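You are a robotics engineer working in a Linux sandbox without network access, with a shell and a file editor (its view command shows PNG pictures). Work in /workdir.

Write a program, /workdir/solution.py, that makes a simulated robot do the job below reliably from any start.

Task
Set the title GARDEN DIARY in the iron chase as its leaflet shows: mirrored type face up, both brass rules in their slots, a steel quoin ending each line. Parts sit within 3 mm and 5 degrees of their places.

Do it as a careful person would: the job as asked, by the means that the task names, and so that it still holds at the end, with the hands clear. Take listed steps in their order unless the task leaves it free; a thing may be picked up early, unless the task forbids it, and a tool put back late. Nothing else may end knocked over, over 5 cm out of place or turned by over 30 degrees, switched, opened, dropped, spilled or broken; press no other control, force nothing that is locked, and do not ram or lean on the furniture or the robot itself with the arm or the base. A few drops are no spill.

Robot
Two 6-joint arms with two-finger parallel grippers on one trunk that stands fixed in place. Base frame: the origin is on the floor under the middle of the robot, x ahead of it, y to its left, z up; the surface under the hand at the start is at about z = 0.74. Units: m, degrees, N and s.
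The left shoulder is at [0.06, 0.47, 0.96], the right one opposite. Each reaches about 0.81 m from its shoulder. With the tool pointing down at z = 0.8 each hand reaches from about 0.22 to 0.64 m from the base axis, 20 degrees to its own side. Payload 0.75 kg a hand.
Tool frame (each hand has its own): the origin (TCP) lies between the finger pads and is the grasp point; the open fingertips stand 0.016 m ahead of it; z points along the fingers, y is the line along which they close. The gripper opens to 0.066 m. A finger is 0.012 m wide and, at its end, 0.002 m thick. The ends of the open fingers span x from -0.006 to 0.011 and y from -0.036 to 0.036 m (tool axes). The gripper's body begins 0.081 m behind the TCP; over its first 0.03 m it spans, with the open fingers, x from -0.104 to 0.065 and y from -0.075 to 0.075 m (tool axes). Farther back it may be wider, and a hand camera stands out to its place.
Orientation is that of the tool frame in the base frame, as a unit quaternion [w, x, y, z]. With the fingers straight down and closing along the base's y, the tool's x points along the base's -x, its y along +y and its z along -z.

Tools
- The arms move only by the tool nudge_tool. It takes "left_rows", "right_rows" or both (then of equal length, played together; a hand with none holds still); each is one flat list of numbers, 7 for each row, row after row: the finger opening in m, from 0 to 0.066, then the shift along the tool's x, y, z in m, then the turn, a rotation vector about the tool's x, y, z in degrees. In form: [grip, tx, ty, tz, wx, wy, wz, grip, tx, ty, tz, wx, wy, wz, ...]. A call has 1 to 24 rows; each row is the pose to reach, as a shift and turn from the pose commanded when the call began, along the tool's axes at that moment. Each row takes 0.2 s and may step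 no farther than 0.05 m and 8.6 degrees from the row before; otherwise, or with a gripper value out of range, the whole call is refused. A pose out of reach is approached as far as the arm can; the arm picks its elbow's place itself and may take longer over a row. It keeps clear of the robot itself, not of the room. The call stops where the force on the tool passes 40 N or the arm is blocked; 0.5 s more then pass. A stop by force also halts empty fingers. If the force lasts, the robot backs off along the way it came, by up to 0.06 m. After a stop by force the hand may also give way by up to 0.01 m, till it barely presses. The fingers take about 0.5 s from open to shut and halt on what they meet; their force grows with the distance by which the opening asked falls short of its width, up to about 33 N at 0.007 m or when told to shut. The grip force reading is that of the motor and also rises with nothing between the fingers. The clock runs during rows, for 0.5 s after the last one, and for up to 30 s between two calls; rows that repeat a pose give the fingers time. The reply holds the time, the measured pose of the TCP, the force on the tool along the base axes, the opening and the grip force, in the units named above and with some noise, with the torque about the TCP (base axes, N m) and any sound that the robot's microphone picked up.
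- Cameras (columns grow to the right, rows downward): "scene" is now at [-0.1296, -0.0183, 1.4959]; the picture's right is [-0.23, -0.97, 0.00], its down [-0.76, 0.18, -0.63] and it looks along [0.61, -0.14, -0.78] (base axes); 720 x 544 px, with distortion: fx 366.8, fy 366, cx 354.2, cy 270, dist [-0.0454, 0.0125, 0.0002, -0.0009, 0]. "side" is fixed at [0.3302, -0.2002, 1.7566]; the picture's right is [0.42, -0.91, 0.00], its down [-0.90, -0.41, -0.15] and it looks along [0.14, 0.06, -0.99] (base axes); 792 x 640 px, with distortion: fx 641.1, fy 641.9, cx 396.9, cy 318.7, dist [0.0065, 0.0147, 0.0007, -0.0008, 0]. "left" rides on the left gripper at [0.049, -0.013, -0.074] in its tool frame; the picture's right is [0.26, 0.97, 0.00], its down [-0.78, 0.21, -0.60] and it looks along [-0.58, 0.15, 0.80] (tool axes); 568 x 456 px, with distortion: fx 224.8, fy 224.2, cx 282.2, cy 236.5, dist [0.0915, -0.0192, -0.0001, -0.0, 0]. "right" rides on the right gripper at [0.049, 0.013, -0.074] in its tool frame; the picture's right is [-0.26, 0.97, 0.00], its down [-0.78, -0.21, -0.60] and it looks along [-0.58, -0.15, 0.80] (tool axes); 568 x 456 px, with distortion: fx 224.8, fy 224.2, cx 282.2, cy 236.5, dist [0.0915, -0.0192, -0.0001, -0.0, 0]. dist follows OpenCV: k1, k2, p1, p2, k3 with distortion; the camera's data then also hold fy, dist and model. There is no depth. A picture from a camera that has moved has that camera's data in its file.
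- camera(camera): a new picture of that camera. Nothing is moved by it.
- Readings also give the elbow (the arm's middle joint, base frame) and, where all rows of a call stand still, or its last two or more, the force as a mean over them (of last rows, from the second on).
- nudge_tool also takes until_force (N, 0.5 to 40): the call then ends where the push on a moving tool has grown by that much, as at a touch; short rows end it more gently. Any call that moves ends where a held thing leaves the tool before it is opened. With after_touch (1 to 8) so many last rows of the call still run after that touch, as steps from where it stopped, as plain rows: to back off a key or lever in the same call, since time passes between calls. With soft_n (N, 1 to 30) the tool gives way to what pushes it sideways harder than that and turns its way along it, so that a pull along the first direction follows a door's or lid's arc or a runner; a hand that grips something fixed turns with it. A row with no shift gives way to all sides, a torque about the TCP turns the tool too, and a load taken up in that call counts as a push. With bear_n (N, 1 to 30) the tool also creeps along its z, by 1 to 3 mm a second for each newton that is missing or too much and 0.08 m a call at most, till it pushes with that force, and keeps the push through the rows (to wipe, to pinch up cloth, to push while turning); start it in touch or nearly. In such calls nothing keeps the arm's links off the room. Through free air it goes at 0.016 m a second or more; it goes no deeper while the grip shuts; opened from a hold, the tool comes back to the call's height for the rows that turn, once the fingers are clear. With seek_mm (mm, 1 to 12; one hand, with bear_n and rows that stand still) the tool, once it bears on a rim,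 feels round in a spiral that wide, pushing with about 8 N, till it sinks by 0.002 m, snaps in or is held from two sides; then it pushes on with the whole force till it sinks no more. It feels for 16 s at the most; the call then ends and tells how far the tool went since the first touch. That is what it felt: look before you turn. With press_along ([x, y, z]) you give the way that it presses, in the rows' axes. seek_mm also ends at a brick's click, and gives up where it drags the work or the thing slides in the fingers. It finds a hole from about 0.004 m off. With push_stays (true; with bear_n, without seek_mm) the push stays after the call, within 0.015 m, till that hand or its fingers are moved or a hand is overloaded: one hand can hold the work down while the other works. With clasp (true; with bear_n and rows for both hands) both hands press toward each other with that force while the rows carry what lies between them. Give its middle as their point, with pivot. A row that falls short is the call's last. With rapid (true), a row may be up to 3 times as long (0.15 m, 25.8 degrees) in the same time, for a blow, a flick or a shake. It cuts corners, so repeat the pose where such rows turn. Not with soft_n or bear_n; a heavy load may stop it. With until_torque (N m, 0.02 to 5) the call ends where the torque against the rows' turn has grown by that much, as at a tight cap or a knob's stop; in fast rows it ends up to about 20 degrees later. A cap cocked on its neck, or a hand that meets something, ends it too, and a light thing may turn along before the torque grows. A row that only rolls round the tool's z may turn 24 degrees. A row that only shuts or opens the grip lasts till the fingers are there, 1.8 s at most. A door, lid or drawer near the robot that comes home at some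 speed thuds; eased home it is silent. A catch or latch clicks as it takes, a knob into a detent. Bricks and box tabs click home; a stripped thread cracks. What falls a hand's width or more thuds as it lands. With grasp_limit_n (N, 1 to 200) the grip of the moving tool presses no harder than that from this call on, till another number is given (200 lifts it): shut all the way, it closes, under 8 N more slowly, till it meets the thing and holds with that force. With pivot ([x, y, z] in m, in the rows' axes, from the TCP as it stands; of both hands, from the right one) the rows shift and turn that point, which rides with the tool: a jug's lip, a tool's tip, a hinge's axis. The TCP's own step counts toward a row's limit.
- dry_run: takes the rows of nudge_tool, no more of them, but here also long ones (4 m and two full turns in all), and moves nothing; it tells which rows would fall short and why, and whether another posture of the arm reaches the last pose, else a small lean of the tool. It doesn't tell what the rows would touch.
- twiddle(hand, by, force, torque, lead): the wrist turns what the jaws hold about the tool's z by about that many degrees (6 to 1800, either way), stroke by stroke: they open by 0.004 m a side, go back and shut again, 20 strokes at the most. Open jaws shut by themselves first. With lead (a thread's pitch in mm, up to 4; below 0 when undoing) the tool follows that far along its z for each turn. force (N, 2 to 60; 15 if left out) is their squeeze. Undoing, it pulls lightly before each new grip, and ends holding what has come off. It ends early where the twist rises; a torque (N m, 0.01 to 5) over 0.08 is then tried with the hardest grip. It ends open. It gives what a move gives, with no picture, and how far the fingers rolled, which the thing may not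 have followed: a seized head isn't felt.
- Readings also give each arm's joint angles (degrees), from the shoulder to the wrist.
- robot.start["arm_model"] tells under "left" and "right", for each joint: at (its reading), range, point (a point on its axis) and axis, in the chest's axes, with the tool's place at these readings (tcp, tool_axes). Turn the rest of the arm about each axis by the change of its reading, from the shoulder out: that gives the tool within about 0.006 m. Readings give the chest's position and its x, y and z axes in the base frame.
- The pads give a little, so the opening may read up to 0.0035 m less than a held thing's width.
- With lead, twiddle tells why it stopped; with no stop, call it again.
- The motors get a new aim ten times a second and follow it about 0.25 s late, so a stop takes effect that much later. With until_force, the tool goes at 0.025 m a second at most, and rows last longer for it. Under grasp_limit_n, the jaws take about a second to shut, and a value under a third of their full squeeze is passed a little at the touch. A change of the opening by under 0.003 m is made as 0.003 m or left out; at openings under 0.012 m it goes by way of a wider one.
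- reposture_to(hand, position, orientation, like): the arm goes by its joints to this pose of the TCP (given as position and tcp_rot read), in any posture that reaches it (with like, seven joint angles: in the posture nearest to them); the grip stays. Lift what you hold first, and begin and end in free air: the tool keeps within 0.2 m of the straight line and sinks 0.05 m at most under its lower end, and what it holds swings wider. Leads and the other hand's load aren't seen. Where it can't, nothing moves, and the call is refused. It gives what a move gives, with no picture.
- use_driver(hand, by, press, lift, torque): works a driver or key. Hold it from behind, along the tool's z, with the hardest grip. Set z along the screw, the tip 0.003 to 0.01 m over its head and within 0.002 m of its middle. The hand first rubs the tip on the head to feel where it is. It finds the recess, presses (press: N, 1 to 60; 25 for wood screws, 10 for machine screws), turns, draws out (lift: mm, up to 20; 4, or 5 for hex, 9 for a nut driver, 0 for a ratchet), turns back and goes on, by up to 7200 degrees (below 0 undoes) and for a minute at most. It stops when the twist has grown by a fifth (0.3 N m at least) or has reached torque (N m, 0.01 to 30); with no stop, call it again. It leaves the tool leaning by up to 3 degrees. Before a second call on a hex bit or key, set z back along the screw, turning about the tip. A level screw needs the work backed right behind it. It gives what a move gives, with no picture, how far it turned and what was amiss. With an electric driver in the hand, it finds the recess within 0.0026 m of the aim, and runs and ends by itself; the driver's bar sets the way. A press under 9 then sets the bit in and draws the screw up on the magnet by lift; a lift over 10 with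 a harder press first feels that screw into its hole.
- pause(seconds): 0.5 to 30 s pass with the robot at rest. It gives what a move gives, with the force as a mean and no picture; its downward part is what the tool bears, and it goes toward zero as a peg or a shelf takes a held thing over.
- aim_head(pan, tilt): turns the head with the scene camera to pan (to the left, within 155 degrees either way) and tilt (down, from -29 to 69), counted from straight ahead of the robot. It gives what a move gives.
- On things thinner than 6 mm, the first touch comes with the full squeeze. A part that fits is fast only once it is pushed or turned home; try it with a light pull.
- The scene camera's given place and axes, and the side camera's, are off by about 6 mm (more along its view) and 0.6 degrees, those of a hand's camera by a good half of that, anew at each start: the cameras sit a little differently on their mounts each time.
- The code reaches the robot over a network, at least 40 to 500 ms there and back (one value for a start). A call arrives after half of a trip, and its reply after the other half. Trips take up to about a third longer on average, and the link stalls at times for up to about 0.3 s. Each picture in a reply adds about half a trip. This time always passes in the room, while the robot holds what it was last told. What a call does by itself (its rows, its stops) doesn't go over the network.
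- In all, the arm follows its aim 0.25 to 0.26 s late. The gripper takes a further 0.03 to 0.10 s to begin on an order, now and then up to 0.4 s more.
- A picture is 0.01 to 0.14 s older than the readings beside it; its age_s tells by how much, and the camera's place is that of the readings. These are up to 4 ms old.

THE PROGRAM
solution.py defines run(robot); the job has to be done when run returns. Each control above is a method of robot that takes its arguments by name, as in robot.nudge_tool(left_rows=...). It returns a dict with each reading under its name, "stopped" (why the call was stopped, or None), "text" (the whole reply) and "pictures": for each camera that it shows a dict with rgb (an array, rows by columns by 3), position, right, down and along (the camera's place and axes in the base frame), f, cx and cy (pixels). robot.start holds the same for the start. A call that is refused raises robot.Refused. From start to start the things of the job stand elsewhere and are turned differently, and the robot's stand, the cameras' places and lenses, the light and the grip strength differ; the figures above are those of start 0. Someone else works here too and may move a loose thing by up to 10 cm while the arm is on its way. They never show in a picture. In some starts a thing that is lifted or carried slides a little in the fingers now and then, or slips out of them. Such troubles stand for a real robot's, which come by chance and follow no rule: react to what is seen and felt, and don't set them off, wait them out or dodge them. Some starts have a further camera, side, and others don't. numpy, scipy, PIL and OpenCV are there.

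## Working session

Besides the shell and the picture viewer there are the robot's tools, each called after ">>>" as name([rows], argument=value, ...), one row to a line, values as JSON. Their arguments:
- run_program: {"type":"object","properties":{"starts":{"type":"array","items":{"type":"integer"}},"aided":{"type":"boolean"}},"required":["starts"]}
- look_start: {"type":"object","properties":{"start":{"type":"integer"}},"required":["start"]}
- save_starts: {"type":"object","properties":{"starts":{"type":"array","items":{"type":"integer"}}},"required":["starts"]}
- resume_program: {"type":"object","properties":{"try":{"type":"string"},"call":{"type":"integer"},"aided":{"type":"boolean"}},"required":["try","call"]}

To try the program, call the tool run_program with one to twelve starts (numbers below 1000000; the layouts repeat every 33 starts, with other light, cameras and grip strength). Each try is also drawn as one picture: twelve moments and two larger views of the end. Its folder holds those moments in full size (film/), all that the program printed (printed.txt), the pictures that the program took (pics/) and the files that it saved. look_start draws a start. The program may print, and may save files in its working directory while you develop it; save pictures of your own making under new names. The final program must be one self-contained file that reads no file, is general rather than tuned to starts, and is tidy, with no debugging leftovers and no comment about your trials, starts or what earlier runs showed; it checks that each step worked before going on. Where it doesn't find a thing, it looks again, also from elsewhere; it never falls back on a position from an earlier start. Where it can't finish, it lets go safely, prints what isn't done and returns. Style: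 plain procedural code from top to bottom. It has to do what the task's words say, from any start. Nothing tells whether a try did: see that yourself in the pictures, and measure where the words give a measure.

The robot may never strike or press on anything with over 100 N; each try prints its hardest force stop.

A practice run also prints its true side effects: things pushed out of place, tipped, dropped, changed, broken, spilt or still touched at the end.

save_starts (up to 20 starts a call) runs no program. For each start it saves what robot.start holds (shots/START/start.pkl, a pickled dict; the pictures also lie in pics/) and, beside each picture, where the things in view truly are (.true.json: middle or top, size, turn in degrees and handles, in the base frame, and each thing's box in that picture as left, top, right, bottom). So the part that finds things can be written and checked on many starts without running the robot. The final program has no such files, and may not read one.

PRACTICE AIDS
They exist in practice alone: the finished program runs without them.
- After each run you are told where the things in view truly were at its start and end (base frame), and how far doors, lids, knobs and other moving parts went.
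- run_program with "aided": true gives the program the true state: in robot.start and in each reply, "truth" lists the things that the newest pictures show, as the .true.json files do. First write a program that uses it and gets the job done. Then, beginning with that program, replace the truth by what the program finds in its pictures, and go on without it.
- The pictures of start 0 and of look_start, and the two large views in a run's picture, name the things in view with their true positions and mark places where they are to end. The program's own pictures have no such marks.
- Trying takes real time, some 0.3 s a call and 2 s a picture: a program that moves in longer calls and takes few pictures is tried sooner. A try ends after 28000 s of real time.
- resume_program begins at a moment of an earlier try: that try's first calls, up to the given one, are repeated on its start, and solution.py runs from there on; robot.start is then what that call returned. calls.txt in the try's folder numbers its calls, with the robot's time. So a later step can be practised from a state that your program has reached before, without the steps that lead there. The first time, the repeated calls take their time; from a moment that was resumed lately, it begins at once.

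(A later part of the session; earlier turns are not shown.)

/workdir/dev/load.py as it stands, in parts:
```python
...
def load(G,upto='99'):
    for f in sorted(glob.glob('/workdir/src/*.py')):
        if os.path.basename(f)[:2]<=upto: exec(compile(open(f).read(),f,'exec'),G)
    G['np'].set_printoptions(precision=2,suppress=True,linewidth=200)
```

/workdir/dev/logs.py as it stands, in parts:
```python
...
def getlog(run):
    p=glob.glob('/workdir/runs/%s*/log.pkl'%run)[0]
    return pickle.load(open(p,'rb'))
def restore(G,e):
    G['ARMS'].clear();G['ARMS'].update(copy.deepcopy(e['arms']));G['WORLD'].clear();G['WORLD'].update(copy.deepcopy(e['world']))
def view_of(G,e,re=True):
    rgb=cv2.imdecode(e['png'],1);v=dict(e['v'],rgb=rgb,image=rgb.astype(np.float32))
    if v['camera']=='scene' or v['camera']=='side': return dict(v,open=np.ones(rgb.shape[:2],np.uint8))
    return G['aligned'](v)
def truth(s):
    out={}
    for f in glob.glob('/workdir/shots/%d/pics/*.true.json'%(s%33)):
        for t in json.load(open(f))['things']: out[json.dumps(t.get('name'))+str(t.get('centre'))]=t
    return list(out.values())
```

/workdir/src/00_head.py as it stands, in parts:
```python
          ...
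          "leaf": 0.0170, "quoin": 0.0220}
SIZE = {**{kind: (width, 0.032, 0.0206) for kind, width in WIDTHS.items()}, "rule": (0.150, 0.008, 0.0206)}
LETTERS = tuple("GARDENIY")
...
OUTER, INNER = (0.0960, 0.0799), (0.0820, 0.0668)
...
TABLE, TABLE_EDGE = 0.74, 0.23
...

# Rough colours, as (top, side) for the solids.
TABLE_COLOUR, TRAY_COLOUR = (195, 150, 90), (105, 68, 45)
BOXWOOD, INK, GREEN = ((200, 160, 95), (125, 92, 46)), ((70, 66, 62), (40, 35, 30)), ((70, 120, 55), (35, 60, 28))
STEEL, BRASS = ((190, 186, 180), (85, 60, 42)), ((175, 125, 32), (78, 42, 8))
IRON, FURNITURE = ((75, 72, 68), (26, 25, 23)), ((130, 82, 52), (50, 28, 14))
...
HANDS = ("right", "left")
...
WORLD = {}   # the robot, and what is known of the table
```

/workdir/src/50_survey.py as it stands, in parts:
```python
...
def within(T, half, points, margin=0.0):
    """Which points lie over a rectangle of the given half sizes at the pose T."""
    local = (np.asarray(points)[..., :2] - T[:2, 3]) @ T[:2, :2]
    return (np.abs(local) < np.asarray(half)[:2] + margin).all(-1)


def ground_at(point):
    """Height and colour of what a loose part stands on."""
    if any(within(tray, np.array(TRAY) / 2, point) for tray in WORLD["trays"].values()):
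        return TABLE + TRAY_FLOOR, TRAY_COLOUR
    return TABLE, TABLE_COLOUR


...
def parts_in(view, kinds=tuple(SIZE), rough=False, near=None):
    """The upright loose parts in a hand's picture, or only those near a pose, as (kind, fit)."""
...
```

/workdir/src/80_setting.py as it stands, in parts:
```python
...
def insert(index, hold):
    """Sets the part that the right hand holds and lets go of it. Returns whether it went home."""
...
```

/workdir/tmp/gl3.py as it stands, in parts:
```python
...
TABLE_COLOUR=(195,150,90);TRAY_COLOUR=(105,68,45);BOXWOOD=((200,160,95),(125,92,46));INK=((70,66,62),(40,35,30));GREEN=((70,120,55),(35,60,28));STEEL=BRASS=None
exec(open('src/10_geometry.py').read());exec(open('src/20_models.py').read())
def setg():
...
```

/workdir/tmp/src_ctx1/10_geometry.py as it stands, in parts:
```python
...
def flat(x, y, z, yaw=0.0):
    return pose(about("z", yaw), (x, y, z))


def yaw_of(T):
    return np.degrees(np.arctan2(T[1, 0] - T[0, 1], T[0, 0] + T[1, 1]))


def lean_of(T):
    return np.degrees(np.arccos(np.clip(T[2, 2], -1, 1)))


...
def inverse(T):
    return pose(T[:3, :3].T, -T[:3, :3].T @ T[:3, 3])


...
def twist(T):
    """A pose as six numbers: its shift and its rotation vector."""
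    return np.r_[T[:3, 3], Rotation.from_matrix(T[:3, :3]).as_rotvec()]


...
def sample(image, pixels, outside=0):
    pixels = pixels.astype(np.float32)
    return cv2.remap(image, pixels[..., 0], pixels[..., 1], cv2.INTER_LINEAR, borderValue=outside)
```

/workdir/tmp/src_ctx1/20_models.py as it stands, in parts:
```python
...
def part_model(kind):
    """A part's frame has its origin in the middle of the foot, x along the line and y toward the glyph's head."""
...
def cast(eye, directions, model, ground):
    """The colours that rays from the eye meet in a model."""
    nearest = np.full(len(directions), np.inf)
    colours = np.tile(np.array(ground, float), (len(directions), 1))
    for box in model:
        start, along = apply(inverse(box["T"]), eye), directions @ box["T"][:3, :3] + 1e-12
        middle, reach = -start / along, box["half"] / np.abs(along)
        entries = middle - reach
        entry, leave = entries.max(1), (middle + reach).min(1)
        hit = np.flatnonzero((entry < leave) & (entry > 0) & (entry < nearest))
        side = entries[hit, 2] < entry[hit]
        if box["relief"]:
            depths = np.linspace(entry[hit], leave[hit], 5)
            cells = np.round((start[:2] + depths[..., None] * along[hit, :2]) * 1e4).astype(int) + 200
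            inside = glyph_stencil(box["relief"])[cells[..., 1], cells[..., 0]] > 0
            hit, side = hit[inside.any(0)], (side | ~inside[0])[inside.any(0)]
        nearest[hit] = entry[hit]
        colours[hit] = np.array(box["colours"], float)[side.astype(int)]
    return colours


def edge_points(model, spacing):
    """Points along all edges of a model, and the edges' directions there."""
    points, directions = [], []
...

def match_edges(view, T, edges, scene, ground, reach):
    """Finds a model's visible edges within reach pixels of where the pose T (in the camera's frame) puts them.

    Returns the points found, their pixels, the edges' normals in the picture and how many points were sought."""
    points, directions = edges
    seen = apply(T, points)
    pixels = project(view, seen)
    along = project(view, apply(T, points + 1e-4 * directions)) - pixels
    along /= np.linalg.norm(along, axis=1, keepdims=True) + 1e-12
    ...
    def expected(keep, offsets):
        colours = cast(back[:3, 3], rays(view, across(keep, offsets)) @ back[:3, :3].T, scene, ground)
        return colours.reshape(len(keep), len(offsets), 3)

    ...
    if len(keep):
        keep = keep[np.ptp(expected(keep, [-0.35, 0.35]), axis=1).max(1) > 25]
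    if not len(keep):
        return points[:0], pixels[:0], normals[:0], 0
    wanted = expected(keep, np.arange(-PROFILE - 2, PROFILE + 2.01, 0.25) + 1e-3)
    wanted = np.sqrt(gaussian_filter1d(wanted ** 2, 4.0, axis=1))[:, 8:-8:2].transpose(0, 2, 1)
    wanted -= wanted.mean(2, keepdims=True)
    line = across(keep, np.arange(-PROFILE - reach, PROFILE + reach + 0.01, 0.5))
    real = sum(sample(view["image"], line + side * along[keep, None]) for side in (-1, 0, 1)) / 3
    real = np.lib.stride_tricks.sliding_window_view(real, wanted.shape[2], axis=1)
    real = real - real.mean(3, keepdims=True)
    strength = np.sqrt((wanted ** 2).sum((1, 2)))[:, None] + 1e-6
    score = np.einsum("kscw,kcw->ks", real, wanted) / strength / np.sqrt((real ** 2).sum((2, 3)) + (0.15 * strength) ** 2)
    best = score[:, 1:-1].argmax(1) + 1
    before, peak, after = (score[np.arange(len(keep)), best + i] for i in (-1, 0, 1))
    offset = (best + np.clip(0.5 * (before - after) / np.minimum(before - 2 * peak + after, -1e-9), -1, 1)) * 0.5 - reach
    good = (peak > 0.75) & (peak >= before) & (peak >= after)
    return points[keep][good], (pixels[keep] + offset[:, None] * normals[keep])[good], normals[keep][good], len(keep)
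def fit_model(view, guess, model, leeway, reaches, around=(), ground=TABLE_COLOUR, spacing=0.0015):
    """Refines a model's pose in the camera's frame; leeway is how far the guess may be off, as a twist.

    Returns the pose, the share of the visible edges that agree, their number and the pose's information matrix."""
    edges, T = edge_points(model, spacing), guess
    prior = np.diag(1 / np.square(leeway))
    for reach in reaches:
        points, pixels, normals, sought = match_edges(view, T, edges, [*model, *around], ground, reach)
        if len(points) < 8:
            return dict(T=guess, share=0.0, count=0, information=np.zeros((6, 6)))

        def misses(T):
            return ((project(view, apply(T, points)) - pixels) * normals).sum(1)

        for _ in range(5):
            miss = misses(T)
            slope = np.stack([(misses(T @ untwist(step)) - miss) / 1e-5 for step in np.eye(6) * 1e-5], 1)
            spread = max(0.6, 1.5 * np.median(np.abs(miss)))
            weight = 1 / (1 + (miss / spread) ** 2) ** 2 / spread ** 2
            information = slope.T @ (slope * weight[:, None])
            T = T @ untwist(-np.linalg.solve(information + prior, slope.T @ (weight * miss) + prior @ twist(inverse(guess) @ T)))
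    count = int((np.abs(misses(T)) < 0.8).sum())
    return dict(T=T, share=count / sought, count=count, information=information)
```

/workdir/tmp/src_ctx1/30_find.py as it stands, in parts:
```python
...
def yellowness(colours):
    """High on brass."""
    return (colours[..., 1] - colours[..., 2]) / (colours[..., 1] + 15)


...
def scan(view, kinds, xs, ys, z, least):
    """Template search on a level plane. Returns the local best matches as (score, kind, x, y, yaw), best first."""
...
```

View /workdir/tmp/a.png

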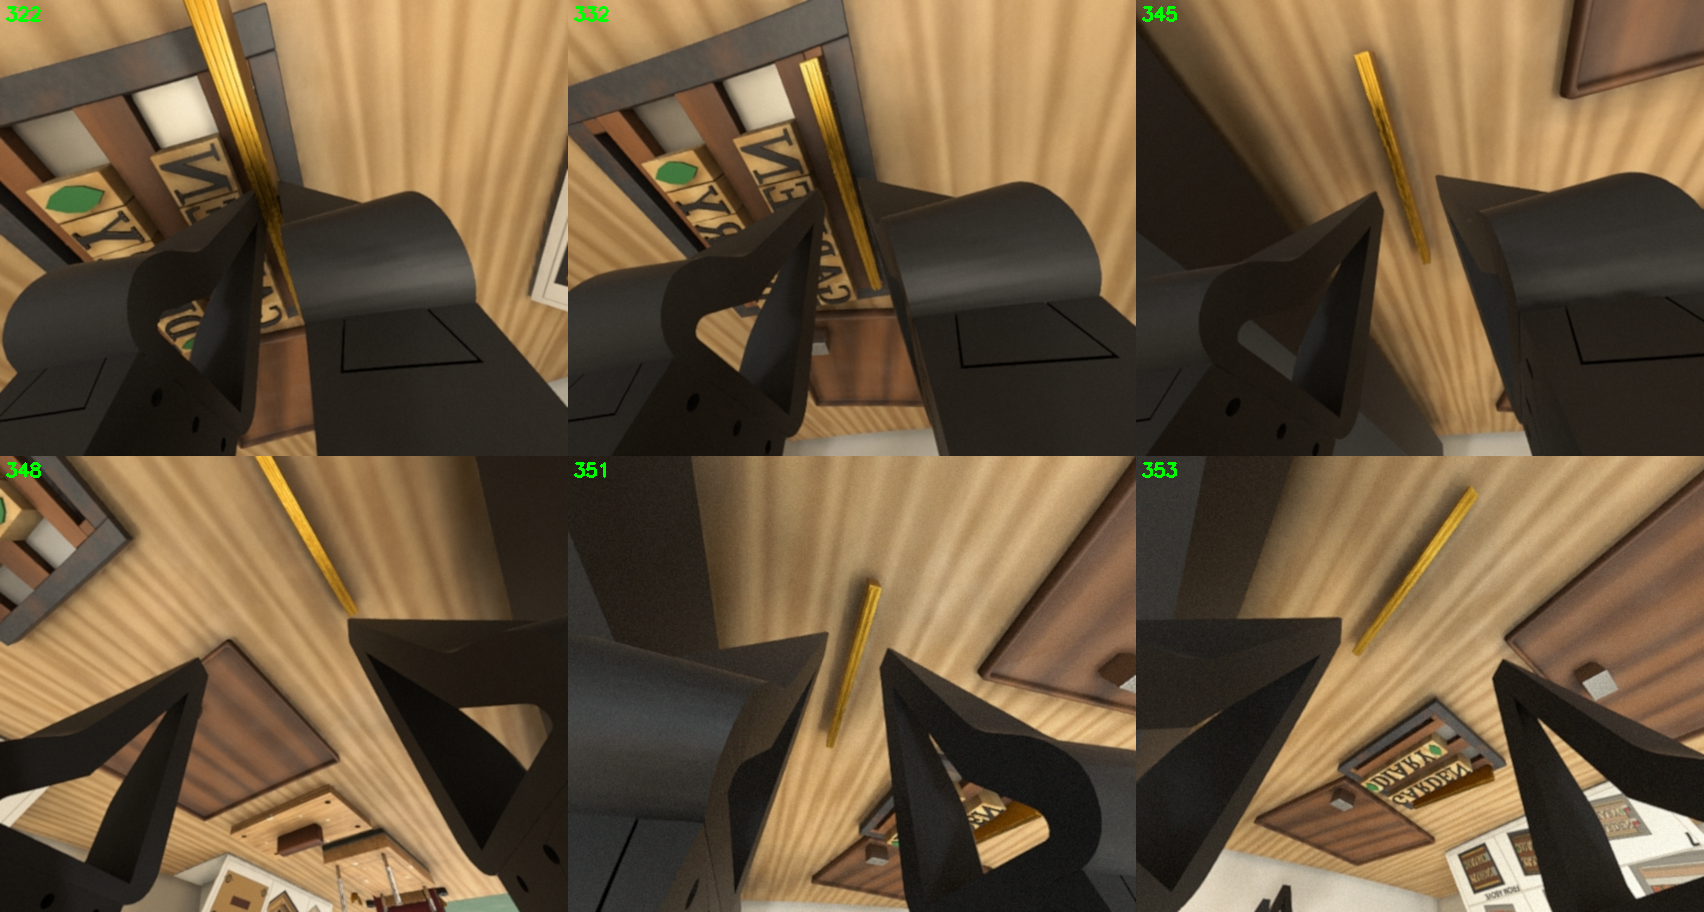

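```bash
cd /workdir && ls runs/015_start9/film | head -20; python - <<'P'
import sys;sys.path.insert(0,'dev');from logs import *
for t in truth(9):
    if 'rule' in t['name'] or 'quoin' in t['name'] or 'chase' in t['name']: print(t)
P
python - <<'P'
import sys;sys.path.insert(0,'/workdir/dev');from logs import *
L=getlog('015');V={e['n']:e for e in L['log'] if e['k']=='view'}
print(sorted(V))
a=cv2.imdecode(V[353]['png'],1)[230:380,170:400,::-1];b=cv2.imdecode(V[332]['png'],1)[20:320,180:360,::-1]
a=cv2.resize(a,None,fx=5,fy=5,interpolation=cv2.INTER_CUBIC);b=cv2.resize(b,None,fx=2.5,fy=2.5,interpolation=cv2.INTER_CUBIC)
cv2.imwrite('/workdir/tmp/a.png',np.hstack([a,b]))
P
```

```text
00_0s.png
01_50s.png
02_89s.png
03_134s.png
04_189s.png
05_275s.png
06_343s.png
07_486s.png
08_679s.png
09_890s.png
10_990s.png
11_1142s.png
{'name': 'iron chase', 'centre': [0.482, -0.147, 0.748], 'size': [0.192, 0.16, 0.016], 'yaw': -95.0, 'tilt': 0, 'foot_top_z': [0.74, 0.756], 'box': [1, 57, 182, 167]}
{'name': 'brass rule', 'centre': [0.432, -0.503, 0.756], 'size': [0.15, 0.008, 0.023], 'yaw': -16.0, 'tilt': 0, 'foot_top_z': [0.744, 0.767]}
{'name': 'steel quoin', 'centre': [0.475, 0.056, 0.755], 'size': [0.022, 0.032, 0.021], 'yaw': -96.0, 'tilt': 0, 'foot_top_z': [0.744, 0.765], 'box': [232, 174, 252, 200]}
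[317, 322, 332, 335, 345, 348, 351, 353, 355, 358, 362, 365, 368, 370, 373, 376, 378, 382, 386, 388, 392, 396, 398, 400, 403, 405, 407, 409, 411, 413, 415, 417, 419, 421, 423, 425, 427, 429, 432, 435, 439, 441, 443, 447, 450, 453, 455, 458, 462, 466, 469, 473, 475, 478, 480, 484, 486, 488, 492, 496, 498, 500, 502, 504, 507, 509, 511, 514, 517, 520, 522, 524, 527, 529, 531, 533]
```

View /workdir/tmp/a.png

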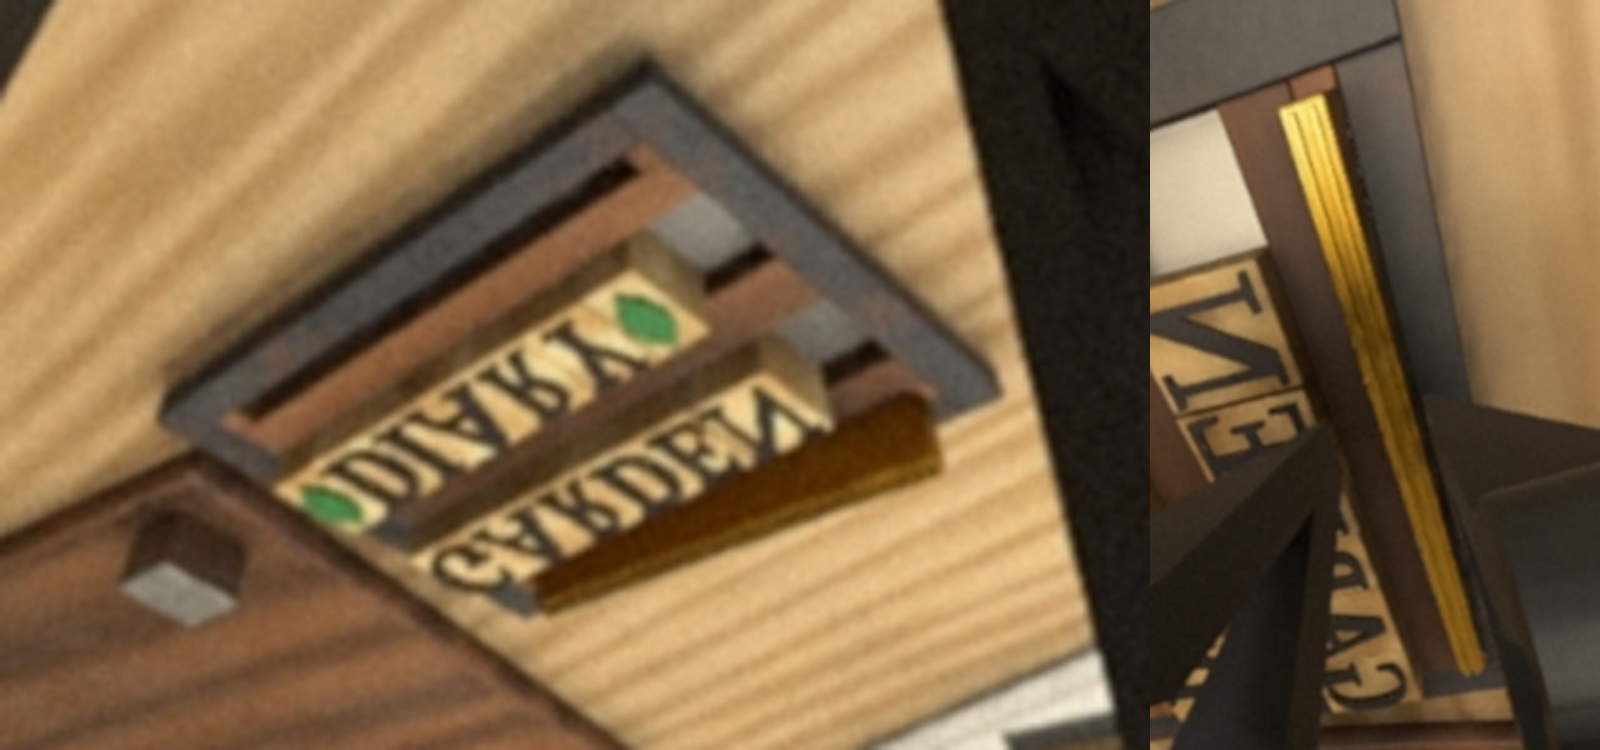

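```bash
cd /workdir && export OPENBLAS_NUM_THREADS=1 && cat > tmp/r1.py <<'P'
import sys;sys.path.insert(0,'/workdir/dev');from load import *;load(globals());from logs import *
L=getlog('015');V={e['n']:e for e in L['log'] if e['k']=='view'}
rows=[]
for f in (0,1):
    ims=[]
    for n,(x,y) in ((317,(200,0)),(332,(210,40)),(345,(200,30)),(351,(220,80)),(322,(170,0)),(353,(200,0))):
        rgb=cv2.imdecode(V[n]['png'],1)[y:y+260,x:x+130].astype(np.float32)
        im=rgb[:,:,::-1] if f==0 else np.repeat((yellowness(rgb)*300)[...,None],3,2)
        ims.append(cv2.resize(np.clip(im,0,255).astype(np.uint8),None,fx=2.3,fy=2.3,interpolation=cv2.INTER_CUBIC))
    rows.append(np.hstack(ims))
cv2.imwrite('tmp/a.png',np.vstack(rows))
P
python tmp/r1.py
```

```text
(no output)
```

View /workdir/tmp/a.png

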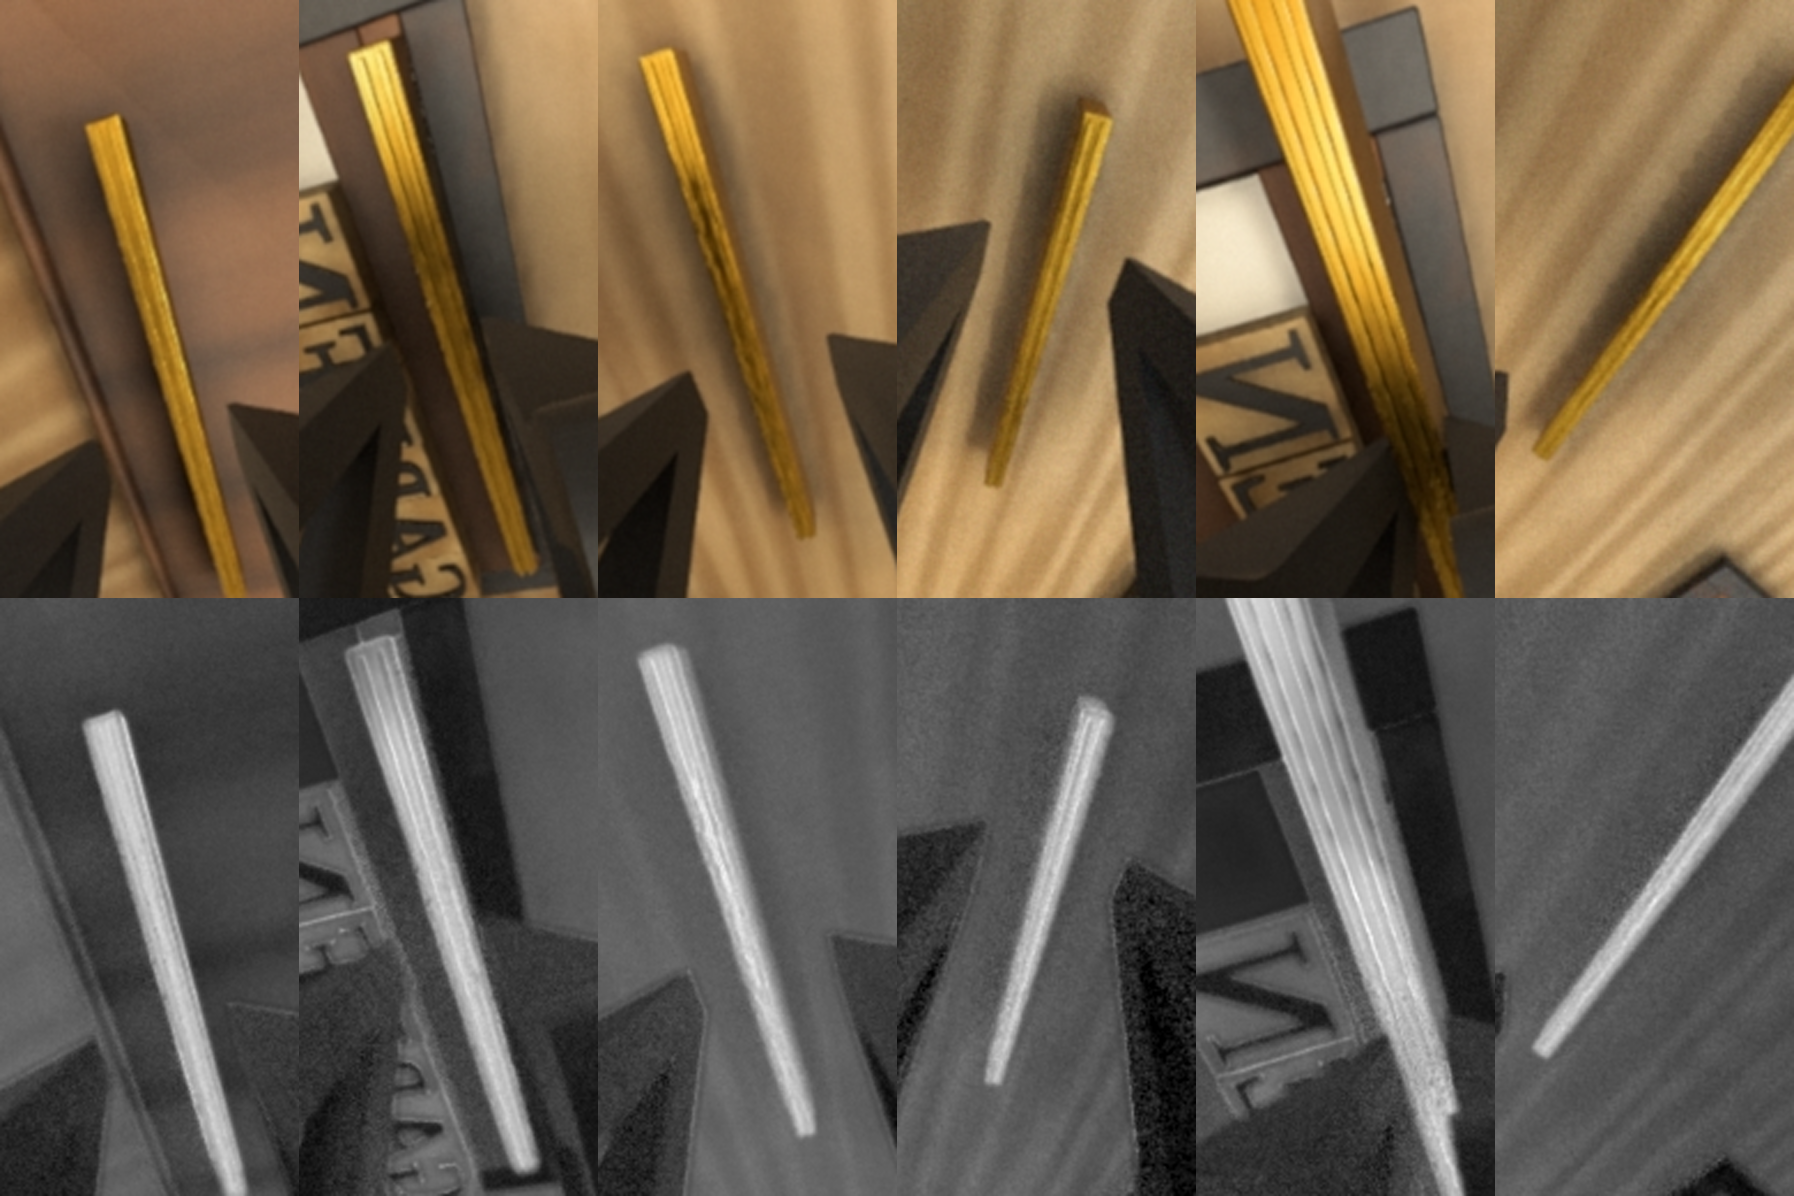

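```bash
cd /workdir && export OPENBLAS_NUM_THREADS=1 && python - <<'P'
def sub(f,a,b,n=1):
    s=open(f).read(); assert s.count(a)>=1,(f,a); open(f,'w').write(s.replace(a,b) if n==0 else s.replace(a,b,n))
f='src/20_models.py'
sub(f,'def match_edges(view, T, edges, scene, ground, reach):','def match_edges(view, T, edges, scene, ground, reach, tint):')
sub(f,'return colours.reshape(len(keep), len(offsets), 3)','return tint(colours.reshape(len(keep), len(offsets), 3))')
sub(f,'''    real = sum(sample(view["image"], line + side * along[keep, None]) for side in (-1, 0, 1)) / 3
''','''    real = tint(sum(sample(view["image"], line + side * along[keep, None]) for side in (-1, 0, 1)) / 3)
''')
sub(f,'''    prior = np.diag(1 / np.square(leeway))
''','''    prior = np.diag(1 / np.square(leeway))
    tint = brassiness if model[0]["colours"] == BRASS else np.asarray
''')
sub(f,'[*model, *around], ground, reach)','[*model, *around], ground, reach, tint)')
sub(f,'''def match_edges(''','''def brassiness(colours):
    """Brass mirrors its surroundings, so that only its hue outlines it."""
    return 300 * np.maximum(yellowness(colours), 0)[..., None]


def match_edges(''')
P
cat > tmp/r2.py <<'P'
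import sys;sys.path.insert(0,'/workdir/dev');from load import *;load(globals());from logs import *
def tw(T): return twist(T)*np.repeat([1000,180/np.pi],3)
L=getlog('014');L2=getlog('015')
st=[e for e in L['log'] if e['k']=='view' and e['n']==317][0]
items=[]
for e in L['log']:
    if e['k']=='view' and e['v']['camera'] in HANDS and e['n']<45: items.append((e,st))
for e in L2['log']:
    if e['k']=='view' and e['n'] in (317,335,345,348,351,353,358,362): items.append((e,e))
for h,w in ((0.0206,0.008),(0.022,0.008),(0.023,0.008),(0.023,0.0076)):
  SIZE['rule']=(0.15,w,h);print('---',h,w)
  for e,s in items:
    restore(globals(),s);v=view_of(globals(),e)
    xs, ys = (np.arange(-0.24, 0.24, 0.002) + middle for middle in v["T"][:2, 3])
    if 'm' not in e:
        e['m']=[m for m in scan(v,['rule'],xs,ys,TABLE+.024,.6) if not within(WORLD['chase'],OUTER,m[2:4])][:1]
        e['z']=[(v['T']@f['T'])[2,3]*1000-744 for k,f in parts_in(v,LETTERS)]
    for sc,_,x,y,yaw in e['m']:
        z,g=ground_at((x,y))
        f=fit_model(v,inverse(v['T'])@flat(x,y,z,yaw),part_model('rule'),(0.01,0.01,0.006,0.008,0.008,0.2),(14,8,3,2),ground=g)
        T=v['T']@f['T'];print(e['n'],e['v']['camera'][0],'%.2f'%sc,'%.2f'%f['share'],f['count'],'xy',T[:2,3]*1000,'dz %.1f'%((T[2,3]-z)*1000),'yaw %.1f lean %.1f'%(yaw_of(T),lean_of(T)),'sdz %.1f'%(1000*np.sqrt(np.linalg.inv(f['information']+np.diag([1,1,1,1e4,1e4,1]))[2,2])),'types dz %.1f'%np.mean(e['z']) if e['z'] else '')
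P
python tmp/r2.py
```

```text
--- 0.0206 0.008
15 l 0.87 0.95 209 xy [520.41 218.65] dz -8.0 yaw 178.2 lean 0.4 sdz 3.9 types dz -1.1
17 l 0.86 0.62 216 xy [513.79 215.34] dz 29.2 yaw 178.0 lean 1.1 sdz 1.3 types dz 0.0
24 r 0.93 0.95 228 xy [ 425.96 -506.9 ] dz 2.0 yaw 162.9 lean 0.5 sdz 0.5 types dz -1.6
26 r 0.76 0.95 228 xy [ 426.31 -507.38] dz 2.0 yaw 162.7 lean 0.6 sdz 0.5 types dz -0.1
30 r 0.66 0.97 142 xy [ 426.04 -506.91] dz 1.7 yaw 162.8 lean 0.0 sdz 3.6 types dz -1.9
34 r 0.72 0.97 131 xy [ 427.69 -507.33] dz 7.0 yaw 162.9 lean 0.2 sdz 3.4 types dz -1.0
317 r 0.92 0.79 191 xy [ 425.69 -506.77] dz 2.9 yaw 163.0 lean 0.4 sdz 0.6 
335 l 0.94 0.91 221 xy [513.5  214.57] dz 8.0 yaw 178.0 lean 0.8 sdz 1.6 
345 r 0.93 0.76 182 xy [258.36   2.93] dz -14.4 yaw 89.6 lean 1.3 sdz 1.5 
348 r 0.78 0.96 146 xy [263.76  34.86] dz 14.1 yaw 89.1 lean 0.7 sdz 4.6 
351 l 0.93 0.93 225 xy [280.93  -5.44] dz -23.6 yaw 89.3 lean 0.7 sdz 1.2 
353 l 0.96 0.88 215 xy [276.57   0.14] dz 1.4 yaw 89.8 lean 0.6 sdz 0.6 
358 l 0.91 0.87 302 xy [276.26   0.08] dz 1.9 yaw 89.7 lean 0.8 sdz 0.6 
362 r 0.68 0.70 126 xy [259.27  40.86] dz -14.8 yaw 89.0 lean 0.6 sdz 4.5 
--- 0.022 0.008
15 l 0.87 0.86 208 xy [522.68 219.73] dz -13.0 yaw 178.2 lean 0.6 sdz 4.1 types dz -1.1
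17 l 0.86 0.64 152 xy [514.16 214.83] dz 26.8 yaw 178.0 lean 0.8 sdz 1.3 types dz 0.0
24 r 0.93 0.94 226 xy [ 425.91 -507.03] dz 0.5 yaw 162.9 lean 0.3 sdz 0.5 types dz -1.6
26 r 0.76 0.95 226 xy [ 426.13 -507.77] dz 0.6 yaw 162.8 lean 1.1 sdz 0.5 types dz -0.1
30 r 0.66 0.97 145 xy [ 427.42 -508.95] dz -4.4 yaw 162.8 lean 0.2 sdz 3.9 types dz -1.9
34 r 0.72 0.96 129 xy [ 427.2 -507.4] dz 4.2 yaw 162.9 lean 0.1 sdz 3.6 types dz -1.0
317 r 0.92 0.79 192 xy [ 425.65 -506.88] dz 1.5 yaw 163.0 lean 0.2 sdz 0.6 
335 l 0.94 0.98 239 xy [513.01 214.84] dz 2.2 yaw 177.9 lean 1.2 sdz 0.5 
345 r 0.93 0.54 129 xy [261.82   1.65] dz -1.5 yaw 89.3 lean 0.1 sdz 0.8 
348 r 0.78 0.97 146 xy [263.71  34.87] dz 12.2 yaw 89.1 lean 0.6 sdz 4.9 
351 l 0.93 0.93 226 xy [281.17  -5.48] dz -25.7 yaw 89.3 lean 0.9 sdz 1.2 
353 l 0.96 0.88 215 xy [276.66   0.15] dz 0.1 yaw 89.8 lean 0.8 sdz 0.6 
358 l 0.91 0.87 301 xy [276.24   0.09] dz 0.5 yaw 89.7 lean 0.8 sdz 0.6 
362 r 0.68 0.70 128 xy [258.81  40.87] dz -18.1 yaw 89.1 lean 0.8 sdz 4.7 
--- 0.023 0.008
15 l 0.87 0.79 207 xy [524.35 220.48] dz -16.5 yaw 178.2 lean 0.8 sdz 4.3 types dz -1.1
17 l 0.86 0.63 152 xy [514.21 214.78] dz 26.0 yaw 178.0 lean 0.7 sdz 1.3 types dz 0.0
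24 r 0.93 0.93 226 xy [ 425.87 -507.11] dz -0.6 yaw 162.9 lean 0.1 sdz 0.5 types dz -1.6
26 r 0.76 0.93 223 xy [ 425.53 -508.52] dz -1.8 yaw 162.8 lean 1.4 sdz 0.4 types dz -0.1
30 r 0.66 0.97 148 xy [ 428.37 -510.37] dz -8.7 yaw 162.8 lean 0.3 sdz 4.0 types dz -1.9
34 r 0.72 0.95 130 xy [ 426.93 -507.45] dz 2.5 yaw 162.9 lean 0.1 sdz 3.7 types dz -1.0
317 r 0.92 0.81 198 xy [ 425.63 -506.95] dz 0.5 yaw 163.0 lean 0.2 sdz 0.5 
335 l 0.94 0.99 242 xy [512.99 214.87] dz 1.2 yaw 177.9 lean 1.1 sdz 0.5 
345 r 0.93 0.54 132 xy [261.79   1.65] dz -2.8 yaw 89.3 lean 0.1 sdz 1.2 
348 r 0.78 0.97 147 xy [263.69  34.84] dz 11.0 yaw 89.1 lean 0.6 sdz 5.1 
351 l 0.93 0.94 230 xy [281.27  -5.39] dz -26.6 yaw 89.3 lean 1.1 sdz 1.2 
353 l 0.96 0.88 215 xy [276.72   0.15] dz -0.9 yaw 89.8 lean 0.9 sdz 0.6 
358 l 0.91 0.88 305 xy [276.23   0.11] dz -0.5 yaw 89.7 lean 0.8 sdz 0.6 
362 r 0.68 0.70 130 xy [258.54  40.89] dz -20.1 yaw 89.1 lean 0.9 sdz 5.0 
--- 0.023 0.0076
15 l 0.87 0.82 202 xy [523.21 219.07] dz -11.0 yaw 178.2 lean 0.6 sdz 4.3 types dz -1.1
17 l 0.86 0.64 148 xy [514.09 214.89] dz 32.8 yaw 178.0 lean 0.9 sdz 1.3 types dz 0.0
24 r 0.93 0.89 217 xy [ 427.2  -506.63] dz 6.8 yaw 162.9 lean 0.2 sdz 1.3 types dz -1.6
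26 r 0.76 0.95 229 xy [ 426.25 -507.57] dz 0.7 yaw 162.8 lean 1.1 sdz 0.5 types dz -0.1
30 r 0.66 0.97 144 xy [ 427.17 -508.36] dz -3.3 yaw 162.8 lean 0.1 sdz 4.0 types dz -1.9
34 r 0.72 0.93 125 xy [ 428.74 -507.41] dz 7.8 yaw 162.8 lean 0.2 sdz 3.9 types dz -1.0
317 r 0.92 0.78 190 xy [ 425.6  -506.73] dz 0.9 yaw 163.0 lean 0.5 sdz 0.6 
335 l 0.94 0.97 236 xy [512.73 214.71] dz 1.7 yaw 177.9 lean 1.7 sdz 0.5 
345 r 0.93 0.53 129 xy [261.76   1.62] dz -1.3 yaw 89.4 lean 0.5 sdz 1.2 
348 r 0.78 0.97 150 xy [264.01  33.21] dz 17.0 yaw 89.1 lean 0.8 sdz 5.0 
351 l 0.93 0.91 224 xy [280.34  -4.32] dz -20.5 yaw 89.3 lean 1.1 sdz 2.0 
353 l 0.96 0.94 231 xy [276.49   0.31] dz -0.3 yaw 89.8 lean 0.5 sdz 0.5 
358 l 0.91 0.84 291 xy [276.01   0.33] dz 0.1 yaw 89.8 lean 1.1 sdz 0.6 
362 r 0.68 0.70 127 xy [259.39  40.85] dz -15.1 yaw 89.1 lean 0.7 sdz 4.9 
```

```bash
cd /workdir && export OPENBLAS_NUM_THREADS=1 && python - <<'P'
def sub(f,a,b,n=1):
    s=open(f).read(); assert s.count(a)>=1,(f,a); open(f,'w').write(s.replace(a,b) if n==0 else s.replace(a,b,n))
sub('src/20_models.py','spread = max(0.6, 1.5 * np.median(np.abs(miss)))','spread = max(0.6, 0.4 * (reach - 1), 1.5 * np.median(np.abs(miss)))')
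sub('src/00_head.py','"rule": (0.150, 0.008, 0.0206)','"rule": (0.150, 0.008, 0.023)')
P
sed -i 's/for h,w in .*/for h,w,side in ((0.023,0.008,(78,42,8)),(0.023,0.008,(78,42,14)),(0.023,0.008,(78,42,18))):/; s/;print(.---.,h,w)/;BRASS=(BRASS[0],side);print("---",h,w,side)/; s/0.01,0.01,0.006,0.008/0.01,0.01,0.002,0.008/' tmp/r2.py; python tmp/r2.py
```

```text
--- 0.023 0.008 (78, 42, 8)
15 l 0.87 0.93 200 xy [517.2  217.84] dz -4.8 yaw 178.2 lean 1.8 sdz 4.2 types dz -1.1
17 l 0.86 0.52 135 xy [513.63 215.14] dz 1.0 yaw 177.5 lean 0.1 sdz 0.8 types dz 0.0
24 r 0.93 0.93 226 xy [ 425.87 -507.1 ] dz -0.5 yaw 162.9 lean 0.1 sdz 0.5 types dz -1.6
26 r 0.76 0.93 224 xy [ 425.56 -508.47] dz -1.7 yaw 162.8 lean 1.4 sdz 0.4 types dz -0.1
30 r 0.66 0.96 143 xy [ 426.88 -508.32] dz -2.8 yaw 162.8 lean 1.0 sdz 4.0 types dz -1.9
34 r 0.72 0.95 131 xy [ 426.32 -507.43] dz 0.7 yaw 162.8 lean 0.1 sdz 3.8 types dz -1.0
317 r 0.92 0.82 199 xy [ 425.63 -506.96] dz 0.5 yaw 163.0 lean 0.2 sdz 0.5 
335 l 0.94 0.99 242 xy [513.   214.88] dz 1.1 yaw 177.9 lean 1.1 sdz 0.5 
345 r 0.93 0.55 133 xy [261.92   1.55] dz -1.8 yaw 89.3 lean 0.2 sdz 1.2 
348 r 0.78 0.97 161 xy [263.42  31.02] dz 3.0 yaw 89.1 lean 1.3 sdz 5.0 
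351 l 0.93 0.60 149 xy [277.97  -1.36] dz -1.3 yaw 90.1 lean 1.8 sdz 0.9 
353 l 0.96 0.89 217 xy [276.71   0.15] dz -0.9 yaw 89.8 lean 0.9 sdz 0.6 
358 l 0.91 0.88 211 xy [276.55   0.13] dz -0.5 yaw 89.6 lean 0.3 sdz 0.6 
362 r 0.68 0.53 90 xy [260.59  40.28] dz -4.5 yaw 89.6 lean 1.8 sdz 5.1 
--- 0.023 0.008 (78, 42, 14)
15 l 0.87 0.62 192 xy [516.78 217.72] dz -4.6 yaw 178.1 lean 1.7 sdz 4.2 types dz -1.1
17 l 0.86 0.52 135 xy [513.61 215.14] dz 1.0 yaw 177.5 lean 0.1 sdz 0.8 types dz 0.0
24 r 0.93 0.64 221 xy [ 425.98 -506.81] dz 0.0 yaw 163.1 lean 0.2 sdz 0.7 types dz -1.6
26 r 0.76 0.65 223 xy [ 425.56 -508.42] dz -1.7 yaw 162.8 lean 1.3 sdz 0.4 types dz -0.1
30 r 0.66 0.67 143 xy [ 426.83 -508.24] dz -2.7 yaw 162.8 lean 0.9 sdz 4.0 types dz -1.9
34 r 0.72 0.72 142 xy [ 425.92 -507.39] dz -0.6 yaw 162.8 lean 0.6 sdz 2.3 types dz -1.0
317 r 0.92 0.66 226 xy [ 425.64 -506.45] dz 0.9 yaw 163.1 lean 0.3 sdz 0.6 
335 l 0.94 0.75 255 xy [513.37 214.52] dz 0.1 yaw 178.0 lean 0.3 sdz 0.6 
345 r 0.93 0.63 216 xy [262.23   1.  ] dz 1.1 yaw 89.2 lean 0.7 sdz 0.5 
348 r 0.78 0.82 198 xy [263.7   31.39] dz 3.2 yaw 89.4 lean 0.7 sdz 2.7 
351 l 0.93 0.82 285 xy [277.03  -1.04] dz -0.4 yaw 89.9 lean 1.5 sdz 0.6 
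353 l 0.96 0.94 322 xy [276.05   0.06] dz -0.7 yaw 89.7 lean 0.4 sdz 0.5 
358 l 0.91 0.88 211 xy [276.55   0.13] dz -0.5 yaw 89.6 lean 0.3 sdz 0.6 
362 r 0.68 0.29 72 xy [262.02  40.54] dz -2.3 yaw 88.7 lean 0.8 sdz 5.2 
--- 0.023 0.008 (78, 42, 18)
15 l 0.87 0.61 190 xy [516.53 217.64] dz -4.4 yaw 178.1 lean 1.6 sdz 4.2 types dz -1.1
17 l 0.86 0.51 133 xy [513.61 215.14] dz 1.1 yaw 177.5 lean 0.1 sdz 0.8 types dz 0.0
24 r 0.93 0.59 201 xy [ 425.62 -506.21] dz 0.4 yaw 163.4 lean 0.7 sdz 0.5 types dz -1.6
26 r 0.76 0.65 221 xy [ 425.56 -508.38] dz -1.7 yaw 162.8 lean 1.2 sdz 0.4 types dz -0.1
30 r 0.66 0.66 142 xy [ 426.74 -508.15] dz -2.6 yaw 162.8 lean 0.9 sdz 4.0 types dz -1.9
34 r 0.72 0.45 91 xy [ 426.47 -506.79] dz 0.5 yaw 162.8 lean 0.3 sdz 5.4 types dz -1.0
317 r 0.92 0.58 200 xy [ 425.75 -505.94] dz 1.1 yaw 163.2 lean 0.4 sdz 0.6 
335 l 0.94 0.72 247 xy [513.72 214.24] dz -0.3 yaw 178.0 lean 0.2 sdz 0.6 
345 r 0.93 0.74 158 xy [262.71   1.46] dz 1.5 yaw 89.4 lean 0.2 sdz 0.7 
348 r 0.78 0.71 110 xy [263.54  34.88] dz 2.7 yaw 89.5 lean 0.0 sdz 3.3 
351 l 0.93 0.83 177 xy [275.58   1.74] dz 2.2 yaw 89.4 lean 0.3 sdz 0.9 
353 l 0.96 0.80 175 xy [275.68   0.23] dz -0.1 yaw 89.7 lean 0.3 sdz 0.6 
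358 l 0.91 0.88 211 xy [276.55   0.13] dz -0.5 yaw 89.6 lean 0.3 sdz 0.6 
362 r 0.68 0.41 65 xy [264.17  40.78] dz 0.5 yaw 90.1 lean 0.1 sdz 5.1 
```

```bash
cd /workdir && export OPENBLAS_NUM_THREADS=1 && python - <<'P'
def sub(f,a,b,n=1):
    s=open(f).read(); assert s.count(a)>=1,(f,a); open(f,'w').write(s.replace(a,b) if n==0 else s.replace(a,b,n))
sub('src/20_models.py','''        colours[hit] = np.array(box["colours"], float)[side.astype(int)]
''','''        colours[hit] = np.array(box["colours"], float)[side.astype(int)]
        if box["colours"] in (STEEL, BRASS):
            hit = hit[side]
            glancing = (1 - np.abs(along[hit, entries[hit].argmax(1)]) / np.linalg.norm(along[hit], axis=1)) ** 5
            colours[hit] = 0.8 * np.array(ground) * (colours[hit] + (1 - colours[hit]) * glancing[:, None])
''')
sub('src/00_head.py','''STEEL, BRASS = ((190, 186, 180), (85, 60, 42)), ((175, 125, 32), (78, 42, 8))''','''STEEL, BRASS = ((190, 186, 180), (0.85, 0.85, 0.85)), ((175, 125, 32), (0.92, 0.75, 0.22))''')
sub('src/00_head.py','''# Rough colours, as (top, side) for the solids.''','''# Rough colours, as (top, side) for the solids. The sides of the metals mirror the ground, tinted as given.''')
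P
sed -i 's/for h,w,side in .*/for h,w,side in ((0.023,0.008,(0.92, 0.75, 0.22)),(0.023,0.008,(0.92, 0.75, 0.12))):/' tmp/r2.py; python tmp/r2.py
```

```text
--- 0.023 0.008 (0.92, 0.75, 0.22)
15 l 0.87 0.62 192 xy [516.64 217.67] dz -4.5 yaw 178.1 lean 1.7 sdz 4.2 types dz -1.1
17 l 0.86 0.51 134 xy [513.61 215.14] dz 1.1 yaw 177.5 lean 0.1 sdz 0.8 types dz 0.0
24 r 0.93 0.58 166 xy [ 426.5  -505.86] dz -1.1 yaw 163.2 lean 1.0 sdz 0.6 types dz -1.6
26 r 0.76 0.65 223 xy [ 425.56 -508.43] dz -1.7 yaw 162.8 lean 1.3 sdz 0.4 types dz -0.1
30 r 0.66 0.66 141 xy [ 426.83 -508.2 ] dz -2.6 yaw 162.8 lean 0.9 sdz 4.0 types dz -1.9
34 r 0.72 0.63 79 xy [ 427.54 -505.81] dz 2.3 yaw 163.1 lean 0.1 sdz 2.7 types dz -1.0
317 r 0.92 0.53 118 xy [ 426.07 -505.53] dz 0.4 yaw 162.7 lean 0.1 sdz 0.8 
335 l 0.94 0.59 129 xy [513.11 215.17] dz 0.7 yaw 177.7 lean 0.1 sdz 0.7 
345 r 0.93 0.68 231 xy [262.17   1.03] dz 1.2 yaw 89.1 lean 0.9 sdz 0.5 
348 r 0.78 0.70 108 xy [263.59  35.49] dz 2.7 yaw 89.5 lean 0.0 sdz 3.5 
351 l 0.93 0.87 268 xy [276.44  -1.06] dz -0.3 yaw 89.4 lean 1.0 sdz 0.6 
353 l 0.96 0.82 178 xy [275.73   0.22] dz -0.1 yaw 89.7 lean 0.3 sdz 0.6 
358 l 0.91 0.88 211 xy [276.55   0.13] dz -0.5 yaw 89.6 lean 0.3 sdz 0.6 
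362 r 0.68 0.29 72 xy [261.99  40.53] dz -2.3 yaw 88.7 lean 0.9 sdz 5.4 
--- 0.023 0.008 (0.92, 0.75, 0.12)
15 l 0.87 0.62 193 xy [516.77 217.7 ] dz -4.6 yaw 178.1 lean 1.7 sdz 4.2 types dz -1.1
17 l 0.86 0.52 135 xy [513.64 215.14] dz 1.0 yaw 177.5 lean 0.1 sdz 0.8 types dz 0.0
24 r 0.93 0.53 181 xy [ 426.23 -506.01] dz -0.6 yaw 163.3 lean 0.5 sdz 0.6 types dz -1.6
26 r 0.76 0.93 224 xy [ 425.57 -508.44] dz -1.7 yaw 162.8 lean 1.4 sdz 0.4 types dz -0.1
30 r 0.66 0.66 142 xy [ 426.88 -508.25] dz -2.7 yaw 162.8 lean 0.9 sdz 4.0 types dz -1.9
34 r 0.72 0.68 85 xy [ 427.31 -505.81] dz 1.9 yaw 163.1 lean 0.0 sdz 2.5 types dz -1.0
317 r 0.92 0.55 125 xy [ 426.91 -505.81] dz -0.4 yaw 162.8 lean 0.0 sdz 0.7 
335 l 0.94 0.59 128 xy [513.11 215.17] dz 0.7 yaw 177.7 lean 0.1 sdz 0.7 
345 r 0.93 0.61 210 xy [262.23   1.02] dz 1.0 yaw 89.2 lean 0.6 sdz 0.5 
348 r 0.78 0.70 108 xy [263.59  35.37] dz 2.7 yaw 89.5 lean 0.0 sdz 3.5 
351 l 0.93 0.87 312 xy [276.8   -1.03] dz -0.4 yaw 89.8 lean 1.3 sdz 0.7 
353 l 0.96 0.90 307 xy [275.77   0.07] dz -0.6 yaw 89.7 lean 0.2 sdz 0.5 
358 l 0.91 0.88 211 xy [276.55   0.13] dz -0.5 yaw 89.6 lean 0.3 sdz 0.6 
362 r 0.68 0.28 70 xy [262.16  40.74] dz -1.8 yaw 88.7 lean 0.7 sdz 4.3 
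```

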